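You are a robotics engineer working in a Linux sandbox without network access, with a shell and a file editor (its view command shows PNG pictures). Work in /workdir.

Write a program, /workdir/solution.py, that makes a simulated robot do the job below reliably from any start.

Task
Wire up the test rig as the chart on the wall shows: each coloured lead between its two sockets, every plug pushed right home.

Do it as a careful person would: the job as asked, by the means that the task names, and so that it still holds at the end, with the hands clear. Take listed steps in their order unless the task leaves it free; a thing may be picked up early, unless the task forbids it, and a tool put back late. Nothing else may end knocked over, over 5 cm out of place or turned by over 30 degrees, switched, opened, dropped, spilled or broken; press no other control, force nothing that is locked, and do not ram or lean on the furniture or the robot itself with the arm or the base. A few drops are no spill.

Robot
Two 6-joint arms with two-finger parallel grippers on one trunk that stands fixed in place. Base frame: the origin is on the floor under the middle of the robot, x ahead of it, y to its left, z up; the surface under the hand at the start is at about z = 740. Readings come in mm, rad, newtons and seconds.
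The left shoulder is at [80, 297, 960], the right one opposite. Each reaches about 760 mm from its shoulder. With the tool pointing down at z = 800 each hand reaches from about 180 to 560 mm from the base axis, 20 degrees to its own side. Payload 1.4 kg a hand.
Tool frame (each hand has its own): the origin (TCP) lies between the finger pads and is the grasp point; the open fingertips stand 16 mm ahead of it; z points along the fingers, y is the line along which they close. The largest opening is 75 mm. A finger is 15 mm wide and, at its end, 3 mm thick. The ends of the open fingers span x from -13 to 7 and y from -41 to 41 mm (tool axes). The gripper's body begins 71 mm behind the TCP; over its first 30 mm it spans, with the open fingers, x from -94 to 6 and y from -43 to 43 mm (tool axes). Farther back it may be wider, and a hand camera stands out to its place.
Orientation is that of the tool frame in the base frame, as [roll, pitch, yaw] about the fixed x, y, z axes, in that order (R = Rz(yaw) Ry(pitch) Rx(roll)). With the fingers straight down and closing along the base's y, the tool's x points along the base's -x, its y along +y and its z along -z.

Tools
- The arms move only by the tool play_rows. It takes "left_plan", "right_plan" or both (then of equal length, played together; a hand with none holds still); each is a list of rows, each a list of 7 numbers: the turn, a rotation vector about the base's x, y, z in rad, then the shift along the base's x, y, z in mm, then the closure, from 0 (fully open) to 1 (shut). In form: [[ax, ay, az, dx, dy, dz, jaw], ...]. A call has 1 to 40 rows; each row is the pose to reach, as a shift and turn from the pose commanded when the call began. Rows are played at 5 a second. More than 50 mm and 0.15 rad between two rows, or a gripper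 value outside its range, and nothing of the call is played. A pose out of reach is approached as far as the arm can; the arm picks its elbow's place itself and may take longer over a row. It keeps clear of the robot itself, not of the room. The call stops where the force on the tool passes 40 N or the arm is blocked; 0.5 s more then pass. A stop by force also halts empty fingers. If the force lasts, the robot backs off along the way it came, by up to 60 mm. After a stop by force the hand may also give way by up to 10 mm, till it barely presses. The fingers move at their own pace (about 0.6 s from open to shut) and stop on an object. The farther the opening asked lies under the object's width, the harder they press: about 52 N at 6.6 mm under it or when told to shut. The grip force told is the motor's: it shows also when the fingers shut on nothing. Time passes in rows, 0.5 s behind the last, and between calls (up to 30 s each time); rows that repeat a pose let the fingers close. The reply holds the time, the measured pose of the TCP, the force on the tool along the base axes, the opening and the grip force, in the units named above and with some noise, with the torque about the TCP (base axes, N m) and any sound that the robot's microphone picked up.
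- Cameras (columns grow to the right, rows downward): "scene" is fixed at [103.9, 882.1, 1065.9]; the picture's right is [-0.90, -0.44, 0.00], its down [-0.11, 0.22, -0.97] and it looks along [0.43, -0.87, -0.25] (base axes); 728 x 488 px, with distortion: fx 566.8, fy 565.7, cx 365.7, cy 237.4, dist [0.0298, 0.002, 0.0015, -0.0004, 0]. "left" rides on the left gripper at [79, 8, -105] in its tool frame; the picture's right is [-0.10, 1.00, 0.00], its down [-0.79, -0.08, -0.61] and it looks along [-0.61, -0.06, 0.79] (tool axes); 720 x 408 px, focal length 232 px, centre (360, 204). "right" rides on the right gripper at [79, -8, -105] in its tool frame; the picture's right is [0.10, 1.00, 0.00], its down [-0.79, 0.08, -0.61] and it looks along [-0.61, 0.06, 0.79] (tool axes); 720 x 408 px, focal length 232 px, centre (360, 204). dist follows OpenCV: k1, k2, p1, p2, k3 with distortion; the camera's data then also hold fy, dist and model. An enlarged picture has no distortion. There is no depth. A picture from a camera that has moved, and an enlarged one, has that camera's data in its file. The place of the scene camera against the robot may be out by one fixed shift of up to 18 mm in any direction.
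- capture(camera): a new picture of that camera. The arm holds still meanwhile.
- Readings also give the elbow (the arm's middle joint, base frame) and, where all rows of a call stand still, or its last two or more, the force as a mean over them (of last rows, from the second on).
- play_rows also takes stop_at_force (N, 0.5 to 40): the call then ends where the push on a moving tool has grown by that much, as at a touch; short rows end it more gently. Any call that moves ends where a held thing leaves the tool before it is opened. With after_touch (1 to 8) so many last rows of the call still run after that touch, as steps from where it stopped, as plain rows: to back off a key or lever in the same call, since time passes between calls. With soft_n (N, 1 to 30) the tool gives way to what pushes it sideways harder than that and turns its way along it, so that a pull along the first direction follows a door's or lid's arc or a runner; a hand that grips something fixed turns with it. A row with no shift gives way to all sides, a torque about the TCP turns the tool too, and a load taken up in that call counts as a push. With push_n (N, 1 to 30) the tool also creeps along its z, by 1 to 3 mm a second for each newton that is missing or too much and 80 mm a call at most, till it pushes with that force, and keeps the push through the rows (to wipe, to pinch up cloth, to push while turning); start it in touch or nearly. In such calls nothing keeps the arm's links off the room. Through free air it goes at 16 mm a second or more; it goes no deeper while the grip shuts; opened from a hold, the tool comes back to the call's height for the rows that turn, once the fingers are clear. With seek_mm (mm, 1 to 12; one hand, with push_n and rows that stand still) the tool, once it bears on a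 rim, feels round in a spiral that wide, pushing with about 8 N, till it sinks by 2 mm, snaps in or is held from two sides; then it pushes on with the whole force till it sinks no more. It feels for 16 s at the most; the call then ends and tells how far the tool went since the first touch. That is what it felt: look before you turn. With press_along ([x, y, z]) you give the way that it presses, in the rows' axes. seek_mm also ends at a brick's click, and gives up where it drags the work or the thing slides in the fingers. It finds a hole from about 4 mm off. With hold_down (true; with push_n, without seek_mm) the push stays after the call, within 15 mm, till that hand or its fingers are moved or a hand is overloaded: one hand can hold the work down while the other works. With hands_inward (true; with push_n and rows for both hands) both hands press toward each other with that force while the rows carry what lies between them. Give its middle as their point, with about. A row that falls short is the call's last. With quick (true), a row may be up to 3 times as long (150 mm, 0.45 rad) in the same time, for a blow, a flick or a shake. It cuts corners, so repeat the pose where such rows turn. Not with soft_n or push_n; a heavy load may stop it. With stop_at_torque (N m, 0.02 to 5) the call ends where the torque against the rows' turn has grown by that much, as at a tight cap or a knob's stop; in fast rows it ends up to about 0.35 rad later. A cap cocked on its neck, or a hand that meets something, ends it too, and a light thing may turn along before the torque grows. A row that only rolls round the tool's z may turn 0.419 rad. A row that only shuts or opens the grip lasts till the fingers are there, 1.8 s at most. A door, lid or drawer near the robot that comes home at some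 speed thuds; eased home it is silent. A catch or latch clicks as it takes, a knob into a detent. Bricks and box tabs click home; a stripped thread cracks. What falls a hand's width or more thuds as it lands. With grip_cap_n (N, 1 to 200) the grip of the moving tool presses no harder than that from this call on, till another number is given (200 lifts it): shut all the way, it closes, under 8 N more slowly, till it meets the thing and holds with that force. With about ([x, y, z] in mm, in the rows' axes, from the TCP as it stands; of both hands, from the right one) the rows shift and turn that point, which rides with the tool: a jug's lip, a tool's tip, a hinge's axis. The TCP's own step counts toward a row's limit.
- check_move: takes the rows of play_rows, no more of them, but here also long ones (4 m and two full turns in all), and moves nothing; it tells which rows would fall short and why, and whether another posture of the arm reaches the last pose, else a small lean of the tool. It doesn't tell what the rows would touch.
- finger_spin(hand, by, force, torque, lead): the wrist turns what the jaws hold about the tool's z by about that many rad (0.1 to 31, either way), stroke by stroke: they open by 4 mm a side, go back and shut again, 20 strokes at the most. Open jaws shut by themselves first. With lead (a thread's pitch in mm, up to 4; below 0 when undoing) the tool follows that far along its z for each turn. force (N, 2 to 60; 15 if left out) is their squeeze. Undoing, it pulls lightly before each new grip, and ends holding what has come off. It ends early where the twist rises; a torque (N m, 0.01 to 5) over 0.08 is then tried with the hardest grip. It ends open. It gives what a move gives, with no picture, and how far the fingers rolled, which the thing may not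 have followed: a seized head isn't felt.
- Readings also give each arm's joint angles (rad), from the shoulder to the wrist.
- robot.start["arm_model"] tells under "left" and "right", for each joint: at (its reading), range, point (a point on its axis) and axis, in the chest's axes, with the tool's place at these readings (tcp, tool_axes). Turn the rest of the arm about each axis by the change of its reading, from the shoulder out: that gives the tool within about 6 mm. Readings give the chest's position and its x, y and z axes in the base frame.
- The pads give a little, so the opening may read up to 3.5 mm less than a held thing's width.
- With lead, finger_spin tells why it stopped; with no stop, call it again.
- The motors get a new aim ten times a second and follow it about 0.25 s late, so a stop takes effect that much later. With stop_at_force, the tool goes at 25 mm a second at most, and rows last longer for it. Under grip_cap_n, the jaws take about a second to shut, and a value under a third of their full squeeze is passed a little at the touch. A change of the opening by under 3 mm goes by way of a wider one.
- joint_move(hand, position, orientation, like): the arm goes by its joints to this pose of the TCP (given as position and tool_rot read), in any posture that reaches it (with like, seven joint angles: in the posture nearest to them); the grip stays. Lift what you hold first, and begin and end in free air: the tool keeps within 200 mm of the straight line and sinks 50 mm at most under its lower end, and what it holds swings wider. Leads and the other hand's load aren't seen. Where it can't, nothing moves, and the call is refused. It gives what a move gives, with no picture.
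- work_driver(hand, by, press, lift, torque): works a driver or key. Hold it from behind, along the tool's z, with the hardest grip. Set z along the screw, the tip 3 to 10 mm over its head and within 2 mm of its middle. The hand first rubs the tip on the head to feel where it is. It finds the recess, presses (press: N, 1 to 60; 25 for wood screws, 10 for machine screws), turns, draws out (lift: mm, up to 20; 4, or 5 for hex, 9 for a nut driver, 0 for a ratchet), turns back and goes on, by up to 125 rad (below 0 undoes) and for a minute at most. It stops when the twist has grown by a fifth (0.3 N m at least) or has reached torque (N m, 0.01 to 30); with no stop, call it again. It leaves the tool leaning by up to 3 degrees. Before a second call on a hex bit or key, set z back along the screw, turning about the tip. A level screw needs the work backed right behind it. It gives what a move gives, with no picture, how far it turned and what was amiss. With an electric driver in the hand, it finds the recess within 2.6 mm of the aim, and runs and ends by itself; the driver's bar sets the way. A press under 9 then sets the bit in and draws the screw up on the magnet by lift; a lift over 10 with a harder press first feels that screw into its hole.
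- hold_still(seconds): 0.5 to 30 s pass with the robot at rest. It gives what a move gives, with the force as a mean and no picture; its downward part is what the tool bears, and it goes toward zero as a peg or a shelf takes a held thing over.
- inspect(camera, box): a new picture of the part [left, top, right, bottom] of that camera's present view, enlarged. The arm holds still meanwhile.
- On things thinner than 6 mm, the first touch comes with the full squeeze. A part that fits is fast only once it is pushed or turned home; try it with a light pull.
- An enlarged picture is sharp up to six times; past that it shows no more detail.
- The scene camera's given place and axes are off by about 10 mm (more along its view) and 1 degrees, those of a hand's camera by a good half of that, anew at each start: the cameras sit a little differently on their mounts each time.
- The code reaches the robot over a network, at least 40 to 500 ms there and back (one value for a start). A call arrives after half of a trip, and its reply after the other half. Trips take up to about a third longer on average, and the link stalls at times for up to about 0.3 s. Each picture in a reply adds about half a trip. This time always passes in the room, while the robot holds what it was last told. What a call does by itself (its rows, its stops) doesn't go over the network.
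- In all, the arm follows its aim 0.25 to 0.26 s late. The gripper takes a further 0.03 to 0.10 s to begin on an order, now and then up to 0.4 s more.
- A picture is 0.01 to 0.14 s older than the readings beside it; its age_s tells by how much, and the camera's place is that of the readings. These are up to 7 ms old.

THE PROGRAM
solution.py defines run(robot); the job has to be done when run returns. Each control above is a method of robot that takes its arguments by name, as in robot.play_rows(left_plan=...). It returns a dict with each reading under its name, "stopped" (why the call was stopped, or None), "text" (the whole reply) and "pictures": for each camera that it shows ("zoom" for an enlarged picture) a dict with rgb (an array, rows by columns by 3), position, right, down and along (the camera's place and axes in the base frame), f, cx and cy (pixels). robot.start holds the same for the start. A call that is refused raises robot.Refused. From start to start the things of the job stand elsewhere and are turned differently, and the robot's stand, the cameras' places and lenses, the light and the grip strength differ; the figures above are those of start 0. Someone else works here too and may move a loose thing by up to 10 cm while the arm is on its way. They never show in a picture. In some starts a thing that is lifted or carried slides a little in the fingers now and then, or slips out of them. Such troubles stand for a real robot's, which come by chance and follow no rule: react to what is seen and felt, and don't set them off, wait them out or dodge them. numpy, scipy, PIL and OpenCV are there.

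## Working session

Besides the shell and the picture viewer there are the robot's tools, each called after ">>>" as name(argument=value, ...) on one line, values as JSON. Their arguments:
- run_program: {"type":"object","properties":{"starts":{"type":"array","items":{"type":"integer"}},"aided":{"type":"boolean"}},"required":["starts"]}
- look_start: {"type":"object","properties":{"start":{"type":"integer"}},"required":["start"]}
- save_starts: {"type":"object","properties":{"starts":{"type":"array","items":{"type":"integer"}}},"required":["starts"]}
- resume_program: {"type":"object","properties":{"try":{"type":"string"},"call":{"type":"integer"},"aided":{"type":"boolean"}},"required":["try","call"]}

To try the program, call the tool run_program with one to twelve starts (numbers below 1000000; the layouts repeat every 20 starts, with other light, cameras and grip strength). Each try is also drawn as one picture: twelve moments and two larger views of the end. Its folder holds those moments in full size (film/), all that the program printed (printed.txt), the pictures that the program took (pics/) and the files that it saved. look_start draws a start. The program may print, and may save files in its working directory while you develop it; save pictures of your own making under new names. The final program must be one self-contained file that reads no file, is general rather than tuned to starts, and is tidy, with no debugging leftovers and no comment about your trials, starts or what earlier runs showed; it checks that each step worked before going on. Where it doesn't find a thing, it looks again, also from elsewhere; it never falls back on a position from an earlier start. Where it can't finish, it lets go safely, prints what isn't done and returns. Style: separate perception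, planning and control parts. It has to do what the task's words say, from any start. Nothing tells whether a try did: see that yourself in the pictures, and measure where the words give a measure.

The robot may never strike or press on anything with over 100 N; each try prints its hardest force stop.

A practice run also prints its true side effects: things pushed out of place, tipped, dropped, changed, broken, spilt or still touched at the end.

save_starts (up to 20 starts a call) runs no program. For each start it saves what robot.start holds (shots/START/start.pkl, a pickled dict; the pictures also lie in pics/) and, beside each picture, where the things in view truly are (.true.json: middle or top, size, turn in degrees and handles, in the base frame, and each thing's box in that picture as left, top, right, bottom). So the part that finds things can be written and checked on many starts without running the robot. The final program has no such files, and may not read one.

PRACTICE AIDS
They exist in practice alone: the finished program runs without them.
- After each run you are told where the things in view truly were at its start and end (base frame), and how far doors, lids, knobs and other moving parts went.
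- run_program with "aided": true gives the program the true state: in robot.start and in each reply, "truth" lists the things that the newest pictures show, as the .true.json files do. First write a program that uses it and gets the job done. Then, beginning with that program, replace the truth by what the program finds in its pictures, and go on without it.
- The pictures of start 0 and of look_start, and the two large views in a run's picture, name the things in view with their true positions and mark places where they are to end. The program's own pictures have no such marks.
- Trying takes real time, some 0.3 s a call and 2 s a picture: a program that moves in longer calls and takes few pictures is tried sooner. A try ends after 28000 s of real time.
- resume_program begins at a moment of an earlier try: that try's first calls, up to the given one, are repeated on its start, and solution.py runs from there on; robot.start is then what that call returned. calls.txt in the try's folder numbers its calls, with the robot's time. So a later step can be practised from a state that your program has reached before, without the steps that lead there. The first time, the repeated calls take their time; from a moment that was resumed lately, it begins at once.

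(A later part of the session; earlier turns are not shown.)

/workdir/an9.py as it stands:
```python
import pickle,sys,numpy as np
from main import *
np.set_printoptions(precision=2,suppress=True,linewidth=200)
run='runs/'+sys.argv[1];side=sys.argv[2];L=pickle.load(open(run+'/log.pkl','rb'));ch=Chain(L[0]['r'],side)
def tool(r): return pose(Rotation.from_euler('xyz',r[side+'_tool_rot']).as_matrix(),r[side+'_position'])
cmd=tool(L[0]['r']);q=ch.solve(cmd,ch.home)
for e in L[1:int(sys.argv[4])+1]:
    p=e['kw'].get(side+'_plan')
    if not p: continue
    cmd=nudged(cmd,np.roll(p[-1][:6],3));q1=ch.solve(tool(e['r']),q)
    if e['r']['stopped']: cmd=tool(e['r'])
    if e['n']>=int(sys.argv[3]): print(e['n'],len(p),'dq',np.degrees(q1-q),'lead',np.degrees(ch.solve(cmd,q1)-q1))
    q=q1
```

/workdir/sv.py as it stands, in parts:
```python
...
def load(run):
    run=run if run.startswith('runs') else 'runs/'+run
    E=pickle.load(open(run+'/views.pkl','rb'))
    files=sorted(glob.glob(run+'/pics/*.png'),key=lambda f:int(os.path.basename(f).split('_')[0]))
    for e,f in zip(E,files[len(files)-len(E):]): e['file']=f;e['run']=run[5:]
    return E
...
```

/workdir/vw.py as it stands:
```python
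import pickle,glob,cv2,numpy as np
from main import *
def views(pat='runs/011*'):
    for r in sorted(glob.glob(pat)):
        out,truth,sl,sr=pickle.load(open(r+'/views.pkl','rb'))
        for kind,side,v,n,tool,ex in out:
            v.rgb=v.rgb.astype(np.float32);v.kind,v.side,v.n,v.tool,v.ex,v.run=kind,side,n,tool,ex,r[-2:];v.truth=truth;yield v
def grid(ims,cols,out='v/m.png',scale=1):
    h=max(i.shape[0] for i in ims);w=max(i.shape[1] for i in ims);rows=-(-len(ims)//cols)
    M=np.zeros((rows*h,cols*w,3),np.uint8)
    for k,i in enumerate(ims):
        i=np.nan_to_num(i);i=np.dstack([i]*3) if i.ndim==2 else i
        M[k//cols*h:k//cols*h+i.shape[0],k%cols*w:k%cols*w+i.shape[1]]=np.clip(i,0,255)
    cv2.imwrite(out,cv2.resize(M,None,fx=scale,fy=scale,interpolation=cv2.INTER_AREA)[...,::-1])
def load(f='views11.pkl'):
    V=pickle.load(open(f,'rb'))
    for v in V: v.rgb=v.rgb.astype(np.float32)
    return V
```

View /workdir/runs/014_start47/film.png

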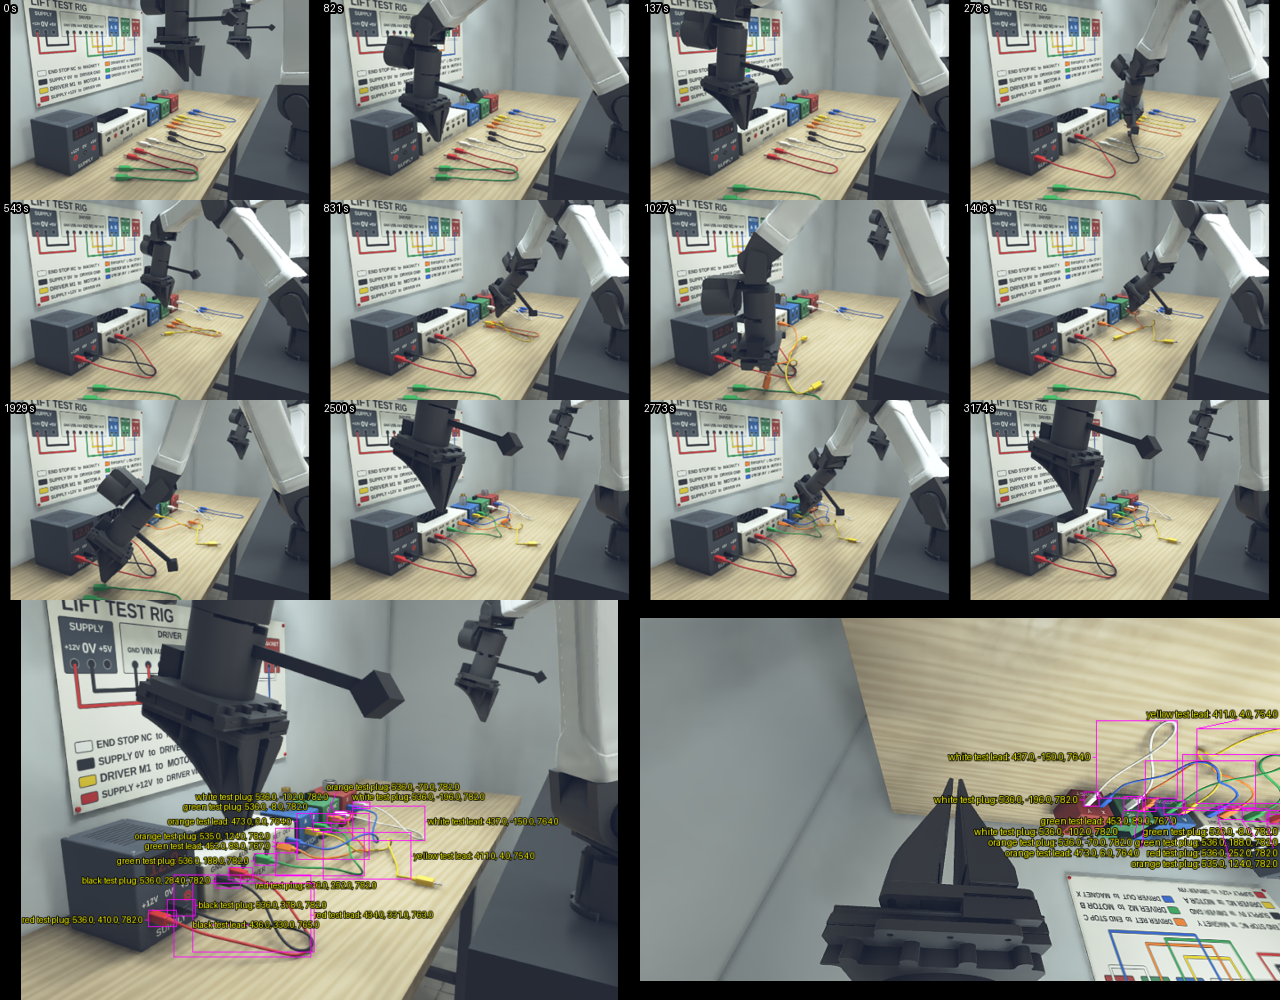

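```bash
cd /workdir; grep -v "settle\|push 8\|INSPECT" runs/014_start47/trace.txt | cut -c1-210 | awk '{k=$0; sub(/^[0-9]+ [0-9]+s/,"",k); if(k!=p)print; p=k}' | sed -n 1,135p
```

```text
28 47s RIG [543.8 187.  736.7  -0.3] [551.3 177.6 736.4  -0.1]
31 57s PLAN 13.3 {'green': 275}red black {'yellow': -115, 'blue': -435}white {'orange': -240}yellow orange green blue {'gre': [194, 156], 'red': [54, 96], 'whi': [4, -34], 'bla': [-114, -72], 'ora': [-210, -170
43 79s TROUBLE the fingers do not get round the green plug
55 99s PICK left green (-118 194 6.0) yaw 26 pitch -0 share 0.97 held [ 0.4  0.9 -0. ] w 10.8
59 107s  LAID (-100 296 6.0) yaw 25 pitch 0
72 126s PICK left green (-93 164 6.0) yaw -17 pitch -0 share 0.95 held [-2.1  1.5 -0.8] w 10.8
76 134s  LAID (-100 254 6.0) yaw 25 pitch 0
89 154s PICK left red (-79 94 6.0) yaw 4 pitch 0 share 0.92 held [ 0.2  1.6 -0.2] w 10.8
93 160s  INSERT 0 roll -0 seen dz 0.1 pitch 0
97 172s  push 18 [7.3 0.3 0.5] -> [14.2  0.5  0.2] w 10.8 SNAP
112 197s PICK left red (-70 63 6.0) yaw -45 pitch 0 share 0.97 held [2.3 2.  0.2] w 10.8
116 204s  INSERT 4 roll -0 seen dz -0.9 pitch -1
120 216s  push 18 [ 7.8  0.4 -0.1] -> [12.9 -0.8 -0.1] w 10.8 SNAP
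124 222s PLAN 11.1 black {'yellow': -115, 'blue': -435}white {'orange': -240}yellow orange green blue {'gre': [292, 252], 'whi': [4, -34], 'bla': [-72, -114], 'ora': [-210, -168], 'yel': [-292, -250], 'blu': [-
138 249s PICK left black (-124 -69 6.0) yaw -16 pitch 0 share 0.92 held [-0.6  0.2 -0.4] w 10.8
142 255s  INSERT 3 roll 0 seen dz -1.2 pitch 0
145 264s  push 18 [ 7.7  0.1 -0.7] -> [14.7  0.2 -0.7] w 10.8 SNAP
160 290s PICK left black (-97 -106 6.0) yaw -55 pitch -0 share 0.88 held [1.3 1.1 0. ] w 10.8
164 297s  INSERT 1 roll -0 seen dz -0.6 pitch -0
169 312s  push 18 [7.1 0.1 0.2] -> [13.7  0.4 -0.1] w 10.8 SNAP
174 322s PLAN 11.1 {'yellow': -120, 'blue': -435}white {'orange': -240}yellow orange green blue {'gre': [292, 252], 'whi': [-24, 10], 'ora': [-214, -172], 'yel': [-296, -254], 'blu': [-408, -366]}
185 338s PICK right yellow (-65 -295 6.0) yaw 0 pitch -0 share 0.99 held [-1.   1.8 -0.2] w 10.8
189 346s  LAID (-100 -99 6.0) yaw 25 pitch 0
202 367s PICK right blue (-87 -406 6.0) yaw -7 pitch -0 share 0.90 held [-1.2  1.9 -0.5] w 10.8
206 374s  LAID (-100 -456 6.0) yaw 0 pitch 0
219 394s PICK right blue (-80 -371 6.0) yaw 12 pitch -0 share 0.94 held [ 1.2  1.2 -0.1] w 10.8
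223 401s  LAID (-100 -414 6.0) yaw 0 pitch 0
238 428s PICK left white (-76 -31 6.0) yaw 1 pitch -0 share 0.81 held [ 0.4  1.5 -0.4] w 10.8
242 434s  INSERT 13 roll -19 seen dz 0.7 pitch 1
248 452s  push 18 [ 8.6 -0.4 -0. ] -> [14.4 -0.5 -0.2] w 10.8 SNAP
264 482s TROUBLE the fingers do not get round the white plug
278 509s PICK right white (-75 -43 6.0) yaw 60 pitch -0 share 0.90 held [-0.   1.2 -0.2] w 10.8
282 516s  INSERT 15 roll 0 seen dz 0.2 pitch -0
286 528s  push 18 [ 7.5 -0.4 -0.4] -> [13.  -0.3 -0.3] w 10.8 SNAP
290 534s PLAN 4.0 {'yellow': -15}orange yellow blue green {'gre': [256, 294], 'ora': [-172, -214], 'yel': [-244, -104], 'blu': [-414, -460]}
302 558s PICK left yellow (-96 -104 6.0) yaw 48 pitch -0 share 0.98 held [-0.1  2.   0. ] w 10.8
306 566s  LAID (-100 6 6.0) yaw 25 pitch 0
314 575s EXAMINE none yellow (-26 -66 6.0) yaw 7 pitch 0 ['(-90 -234 6.0) yaw -68 pitch 0']
322 584s EXAMINE none yellow (-22 -50 6.0) yaw 7 pitch 0 ['(-92 -236 6.0) yaw -75 pitch 0']
330 594s EXAMINE none yellow (-22 -48 6.0) yaw 7 pitch 0 ['(-94 -236 6.0) yaw -75 pitch 0']
338 603s EXAMINE none yellow (-28 -46 6.0) yaw 7 pitch 0 ['(-94 -236 6.0) yaw -75 pitch 0']
346 612s EXAMINE none yellow (-22 -44 6.0) yaw 7 pitch 0 ['(-94 -236 6.0) yaw -75 pitch 0']
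360 634s PICK left orange (-71 -173 6.0) yaw -3 pitch -0 share 1.00 held [1.1 0.3 0.4] w 11.2
364 640s  INSERT 8 roll 0 seen dz -0.2 pitch 0
434 813s TROUBLE the orange plug does not find DRIVER RET
439 822s  LAID (-71 -173 6.0) yaw -3 pitch 0
452 844s PICK left orange (-65 -210 6.0) yaw -10 pitch -0 share 1.00 held [ 0.7  0.7 -0.2] w 10.8
456 850s  INSERT 8 roll 0 seen dz -0.2 pitch -0
462 868s  push 18 [ 7.1  0.6 -0.2] -> [13.5  1.  -0.3] w 10.8 SNAP
480 899s TROUBLE the fingers do not get round the orange plug
524 984s TROUBLE the fingers shut to 22.4 mm on the orange plug
530 991s EXAMINE none orange (-66 -148 6.0) yaw -68 pitch 0 []
531 997s SOUND ['heard: thud']
538 1012s EXAMINE none orange (-142 106 6.0) yaw -90 pitch 0 ['(-142 242 6.0) yaw 105 pitch 0']
551 1034s TROUBLE the fingers shut to 0.0 mm on the orange plug
564 1056s TROUBLE the fingers shut to 15.2 mm on the orange plug
576 1075s PICK left orange (-176 223 11.5) yaw 28 pitch -23 share 1.00 held [-0.1  1.6 -0. ] w 11.2
580 1082s  INSERT 12 roll -10 seen dz -4.2 pitch -7
729 1451s TROUBLE the orange plug does not find END STOP C
734 1462s  LAID (-176 223 6.0) yaw 28 pitch 0
745 1478s STOP ['next_lead', 'pick'] stopped in row 2 (left hand): the force on the tool passed its limit at 40 N (the readings are from after the 
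745 1478s PICK left orange (-170 188 10.4) yaw 6 pitch 18 share 1.00 held [-1.2  2.8 -0.8] w 11.2
749 1488s  LAID (-100 -258 6.0) yaw -25 pitch 0
751 1491s PLAN 1.8 yellow green blue {'gre': [252, 294], 'yel': [-82], 'blu': [-462, -414]}
762 1508s PICK left yellow (-46 -83 6.0) yaw 34 pitch -0 share 0.83 held [5.  2.4 0.7] w 10.8
766 1514s  INSERT 10 roll 1 seen dz 1.2 pitch 1
770 1526s  push 18 [ 8.7 -0.3 -0.5] -> [14.8 -0.3 -0.7] w 10.8 SNAP
788 1564s EXAMINE none yellow (-114 -198 6.0) yaw 165 pitch 0 []
804 1599s EXAMINE none yellow (-112 -196 6.0) yaw 158 pitch 0 []
820 1633s EXAMINE none yellow (-110 -198 6.0) yaw 158 pitch 0 []
900 1806s EXAMINE none yellow (-112 -196 6.0) yaw 158 pitch 0 []
916 1841s EXAMINE none yellow (-110 -198 6.0) yaw 158 pitch 0 []
948 1910s EXAMINE none yellow (-112 -196 6.0) yaw 158 pitch 0 []
950 1913s PLAN 1.7 green blue {'gre': [252, 294], 'blu': [-462, -416]}
962 1933s PICK left green (-100 249 6.0) yaw 26 pitch -0 share 0.99 held [-0.2  1.  -0.2] w 10.8
966 1940s  INSERT 6 roll 0 seen dz 0.3 pitch 1
970 1952s  push 18 [ 7.  -0.4  0. ] -> [13.7 -0.3 -0.6] w 10.8 SNAP
984 1975s PICK left green (-112 265 6.0) yaw 66 pitch -0 share 1.00 held [ 0.1  0.2 -0.4] w 10.8
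988 1983s  INSERT 11 roll 0 seen dz -0.2 pitch -3
992 1995s  push 18 [6.3 0.1 0.1] -> [11.9 -0.2  0. ] w 10.8 SNAP
996 2001s PLAN 0.1 blue {'blu': [-414, -460]}
1008 2022s PICK right blue (-101 -413 6.0) yaw 1 pitch -0 share 0.93 held [-0.9  1.5 -0.5] w 10.8
1012 2028s  INSERT 14 roll 0 seen dz 0.5 pitch -0
1015 2038s  push 18 [ 7.7  0.1 -0.1] -> [14.3  0.1 -0.1] w 10.8 SNAP
1028 2058s PICK right blue (-93 -461 6.0) yaw -43 pitch -0 share 0.93 held [0.7 0.5 0.1] w 10.8
1032 2065s  INSERT 9 roll 10 seen dz 0.3 pitch -0
1036 2076s  push 18 [ 7.1  0.1 -0.3] -> [12.8  0.4 -0.3] w 10.8 SNAP
1077 2117s PLAN 0.1 yellow orange {'ora': [-238], 'yel': [-98]}
1089 2140s EXAMINE none yellow (-104 -188 6.0) yaw -7 pitch 0 []
1169 2313s EXAMINE none yellow (-114 -186 6.0) yaw 165 pitch 0 []
1185 2347s EXAMINE none yellow (-104 -188 6.0) yaw -7 pitch 0 []
1231 2448s EXAMINE none yellow (-20 -224 6.0) yaw -180 pitch 0 []
1243 2472s EXAMINE none yellow (-114 -186 6.0) yaw 165 pitch 0 []
1259 2507s EXAMINE none yellow (-104 -188 6.0) yaw -7 pitch 0 []
1277 2544s PLAN 0.0 orange {'ora': [-236]}
1292 2575s PICK right orange (-101 -234 12.0) yaw 41 pitch -25 share 0.89 held [-0.1  0.4  0.1] w 10.8
1296 2582s  INSERT 12 roll -0 seen dz 0.7 pitch 6
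1299 2591s  push 18 [ 8.2  0.  -0.5] -> [14.1  0.1 -0.8] w 10.8 SNAP
1343 2632s PLAN 0.1 yellow {'yel': [-98]}
1380 2702s TROUBLE the fingers shut to 5.6 mm on the yellow plug
1396 2731s TROUBLE the fingers shut to 1.6 mm on the yellow plug
1412 2758s TROUBLE the fingers shut to 1.2 mm on the yellow plug
1427 2783s TROUBLE the fingers shut to 2.4 mm on the yellow plug
1429 2786s EXAMINE none yellow (-20 -184 6.0) yaw 0 pitch 0 []
1455 2841s EXAMINE none yellow (-12 -222 6.0) yaw -180 pitch 0 []
1481 2895s EXAMINE none yellow (-20 -222 6.0) yaw -180 pitch 0 []
1545 3023s TROUBLE the fingers shut to 2.0 mm on the yellow plug
1547 3026s EXAMINE none yellow (-20 -184 6.0) yaw 0 pitch 0 []
1573 3080s EXAMINE none yellow (-20 -220 6.0) yaw -180 pitch 0 []
1640 3174s END real 4442
```

```bash
cd /workdir; python3 sv.py 014_start47 3 0.62 33-37 176-180 288-290 308-314 348-354 363-364 >/dev/null; python3 - <<'E'
from sv import *
E=load('014_start47')
print([(e['n'],e['zoom'],e['stack'][-2:][0][:6]) for e in E if 28<e['n']<60])
E
```

```text
[(31, False, 'look_d'), (33, False, 'look_d'), (34, True, 'next_l'), (36, False, 'examin'), (37, True, 'next_l'), (45, False, 'look_d'), (46, True, 'next_l'), (48, False, 'examin'), (49, True, 'next_l')]
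```

View /workdir/v/m.png

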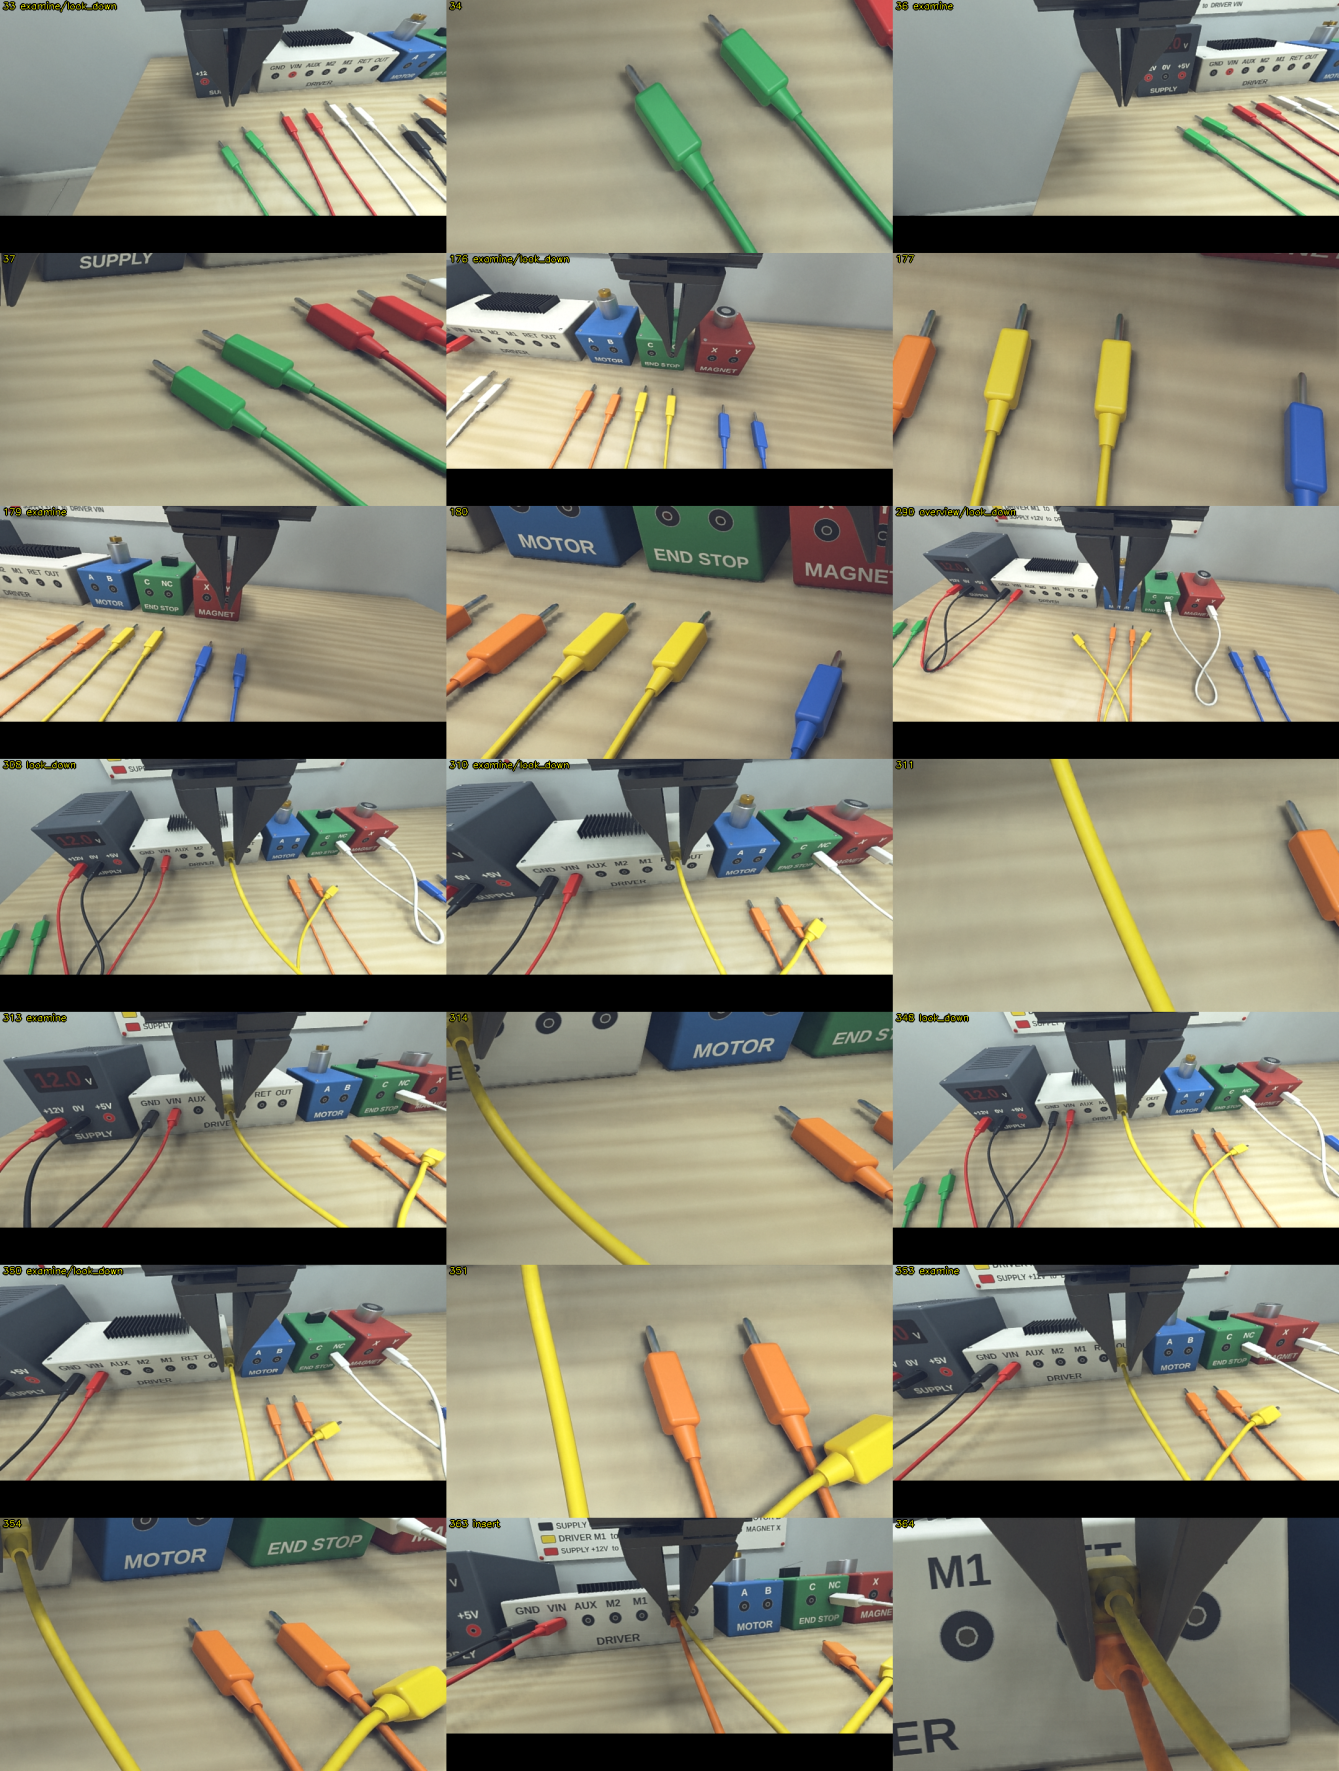

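```bash
cd /workdir; cat > an11.py <<'E'
import pickle,sys,numpy as np
from main import *
np.set_printoptions(precision=1,suppress=True,linewidth=200)
run='runs/'+sys.argv[1];side=sys.argv[2];L=pickle.load(open(run+'/log.pkl','rb'));E=pickle.load(open(run+'/views.pkl','rb'))
for a in sys.argv[3:]:
    lo,hi=map(int,a.split('-'))
    for e in L[lo:hi+1]:
        r=e['r'];p=e['kw'].get(side+'_plan')
        if not p: continue
        print(e['n'],len(p),'pos',np.array(r[side+'_position']),'F',np.array(r[side+'_contact_force']),'w',r[side+'_grip_width'],'g',r[side+'_gripper_force'],'jaw %.0f'%(75*(1-p[-1][6])))
    print()
E
python3 an11.py 014_start47 left 38-43 50-55 303-309; python3 an11.py 014_start47 right 258-264; python3 an9.py 014_start47 left 38 42; grep -B3 "^43 \|^264 " runs/014_start47/trace.txt | cut -c1-100
```

```text
38 12 pos [414.3 370.  785.4] F [0.6 0.5 2.3] w 2.4 g 0.1 jaw 3
39 11 pos [415.4 375.  773.5] F [ 0.9 -0.4  1.4] w 2.4 g 0.1 jaw 3
40 3 pos [415.9 375.3 774. ] F [-1.8 -1.2 -0.6] w 24.4 g 0.1 jaw 24
41 5 pos [421.9 376.2 759.5] F [-3.  -0.7  2.6] w 24.4 g 0.1 jaw 24
42 3 pos [422.  376.4 759.8] F [-2.1 -1.3 -0.7] w 20.4 g 0.1 jaw 20
43 6 pos [428.8 379.2 803.8] F [-0.3 -1.  -2.9] w 20.4 g 0.0 jaw 20

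50 12 pos [415.4 375.5 784.2] F [1.1 0.1 2.4] w 2.8 g 0.0 jaw 3
51 11 pos [414.5 375.8 772. ] F [0.1 0.7 1.9] w 2.8 g 0.0 jaw 3
52 11 pos [417.  374.1 770.6] F [ 1.1 -0.6  2. ] w 2.8 g 0.2 jaw 3
53 3 pos [417.5 374.5 771.6] F [ 0.  -0.9 -0.6] w 23.6 g 0.0 jaw 24
54 5 pos [416.4 374.6 757.4] F [ 0.8 -0.5  2. ] w 23.6 g 0.0 jaw 24
55 3 pos [417.  374.1 757.9] F [ 0.3 -0.3  1.1] w 10.8 g 52.0 jaw 0

303 14 pos [433.2 184.9 770.9] F [ 0.1 -0.8  0.9] w 10.8 g 52.3 jaw 0
304 4 pos [433.3 184.7 758.6] F [ 0.6 -0.8  1. ] w 10.8 g 51.6 jaw 0
305 3 pos [433.7 183.6 759. ] F [-1.5  1.1 -0.5] w 20.0 g 0.4 jaw 20
306 6 pos [437.4 182.9 805.7] F [-0.6  0.4 -3. ] w 20.0 g 0.5 jaw 20
307 14 pos [436.2 143.7 899.1] F [-4.8  1.  -1.1] w 11.2 g 50.5 jaw 3
309 8 pos [508.5 120.7 855.1] F [-7.3  2.4 -1.4] w 11.2 g 50.1 jaw 3

258 24 pos [468.4 126.9 797. ] F [0.4 1.2 1.9] w 3.6 g 0.0 jaw 3
259 11 pos [464.9 122.3 772.9] F [-0.1 -0.1  1.6] w 3.6 g 0.0 jaw 3
260 11 pos [464.2 124.1 771.3] F [-0.2 -0.2  1.2] w 3.6 g 0.0 jaw 3
261 3 pos [464.8 123.7 772. ] F [ 0.  -0.2  0.4] w 23.6 g 0.2 jaw 24
262 5 pos [467.  127.  768.8] F [-5.7 -5.1  5.7] w 23.6 g 0.0 jaw 24
263 3 pos [467.  128.1 770.4] F [ 0.9 -0.7  1.2] w 19.6 g 0.9 jaw 20
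264 6 pos [463.1 122.7 797.8] F [-0.3 -0.3 -1.9] w 19.6 g 0.0 jaw 20

38 12 dq [ 20.56  -5.86  30.73 -41.3   22.74  39.78] lead [-0.09  0.7   0.81 -1.02  0.7   0.7 ]
39 11 dq [-0.89  3.08  0.45 -4.1  -0.32 -0.19] lead [-0.48  1.25  0.48 -1.02 -0.89 -0.76]
40 3 dq [-0.01 -0.04 -0.05 -0.02  0.06  0.01] lead [-0.25 -0.04 -0.57 -0.01 -0.14 -0.05]
41 5 dq [ 0.08  4.35 -0.92 -3.76  0.14 -0.14] lead [-0.02  1.04 -0.94 -1.15  0.63 -0.76]
42 3 dq [-0.07 -0.06 -0.01  0.05 -0.08  0.03] lead [-0.19 -0.02 -0.61 -0.09 -0.   -0.07]
28 47s RIG [543.8 187.  736.7  -0.3] [551.3 177.6 736.4  -0.1]
31 57s PLAN 13.3 {'green': 275}red black {'yellow': -115, 'blue': -435}white {'orange': -240}yellow 
43 79s TROUBLE the fingers do not get round the green plug
--
247 448s  push 8 [-5.3  0.9 -2. ] -> [ 8.6 -0.4 -0. ] w 10.8 
248 452s  push 18 [ 8.6 -0.4 -0. ] -> [14.4 -0.5 -0.2] w 10.8 SNAP
260 477s   settle [2.3, 0.5]
264 482s TROUBLE the fingers do not get round the white plug
```

```bash
cd /workdir; python3 sv.py 014_start47 3 0.62 782-788 1369-1374 466-472 566-570 579-580 738-741 >/dev/null
```

```text
(no output)
```

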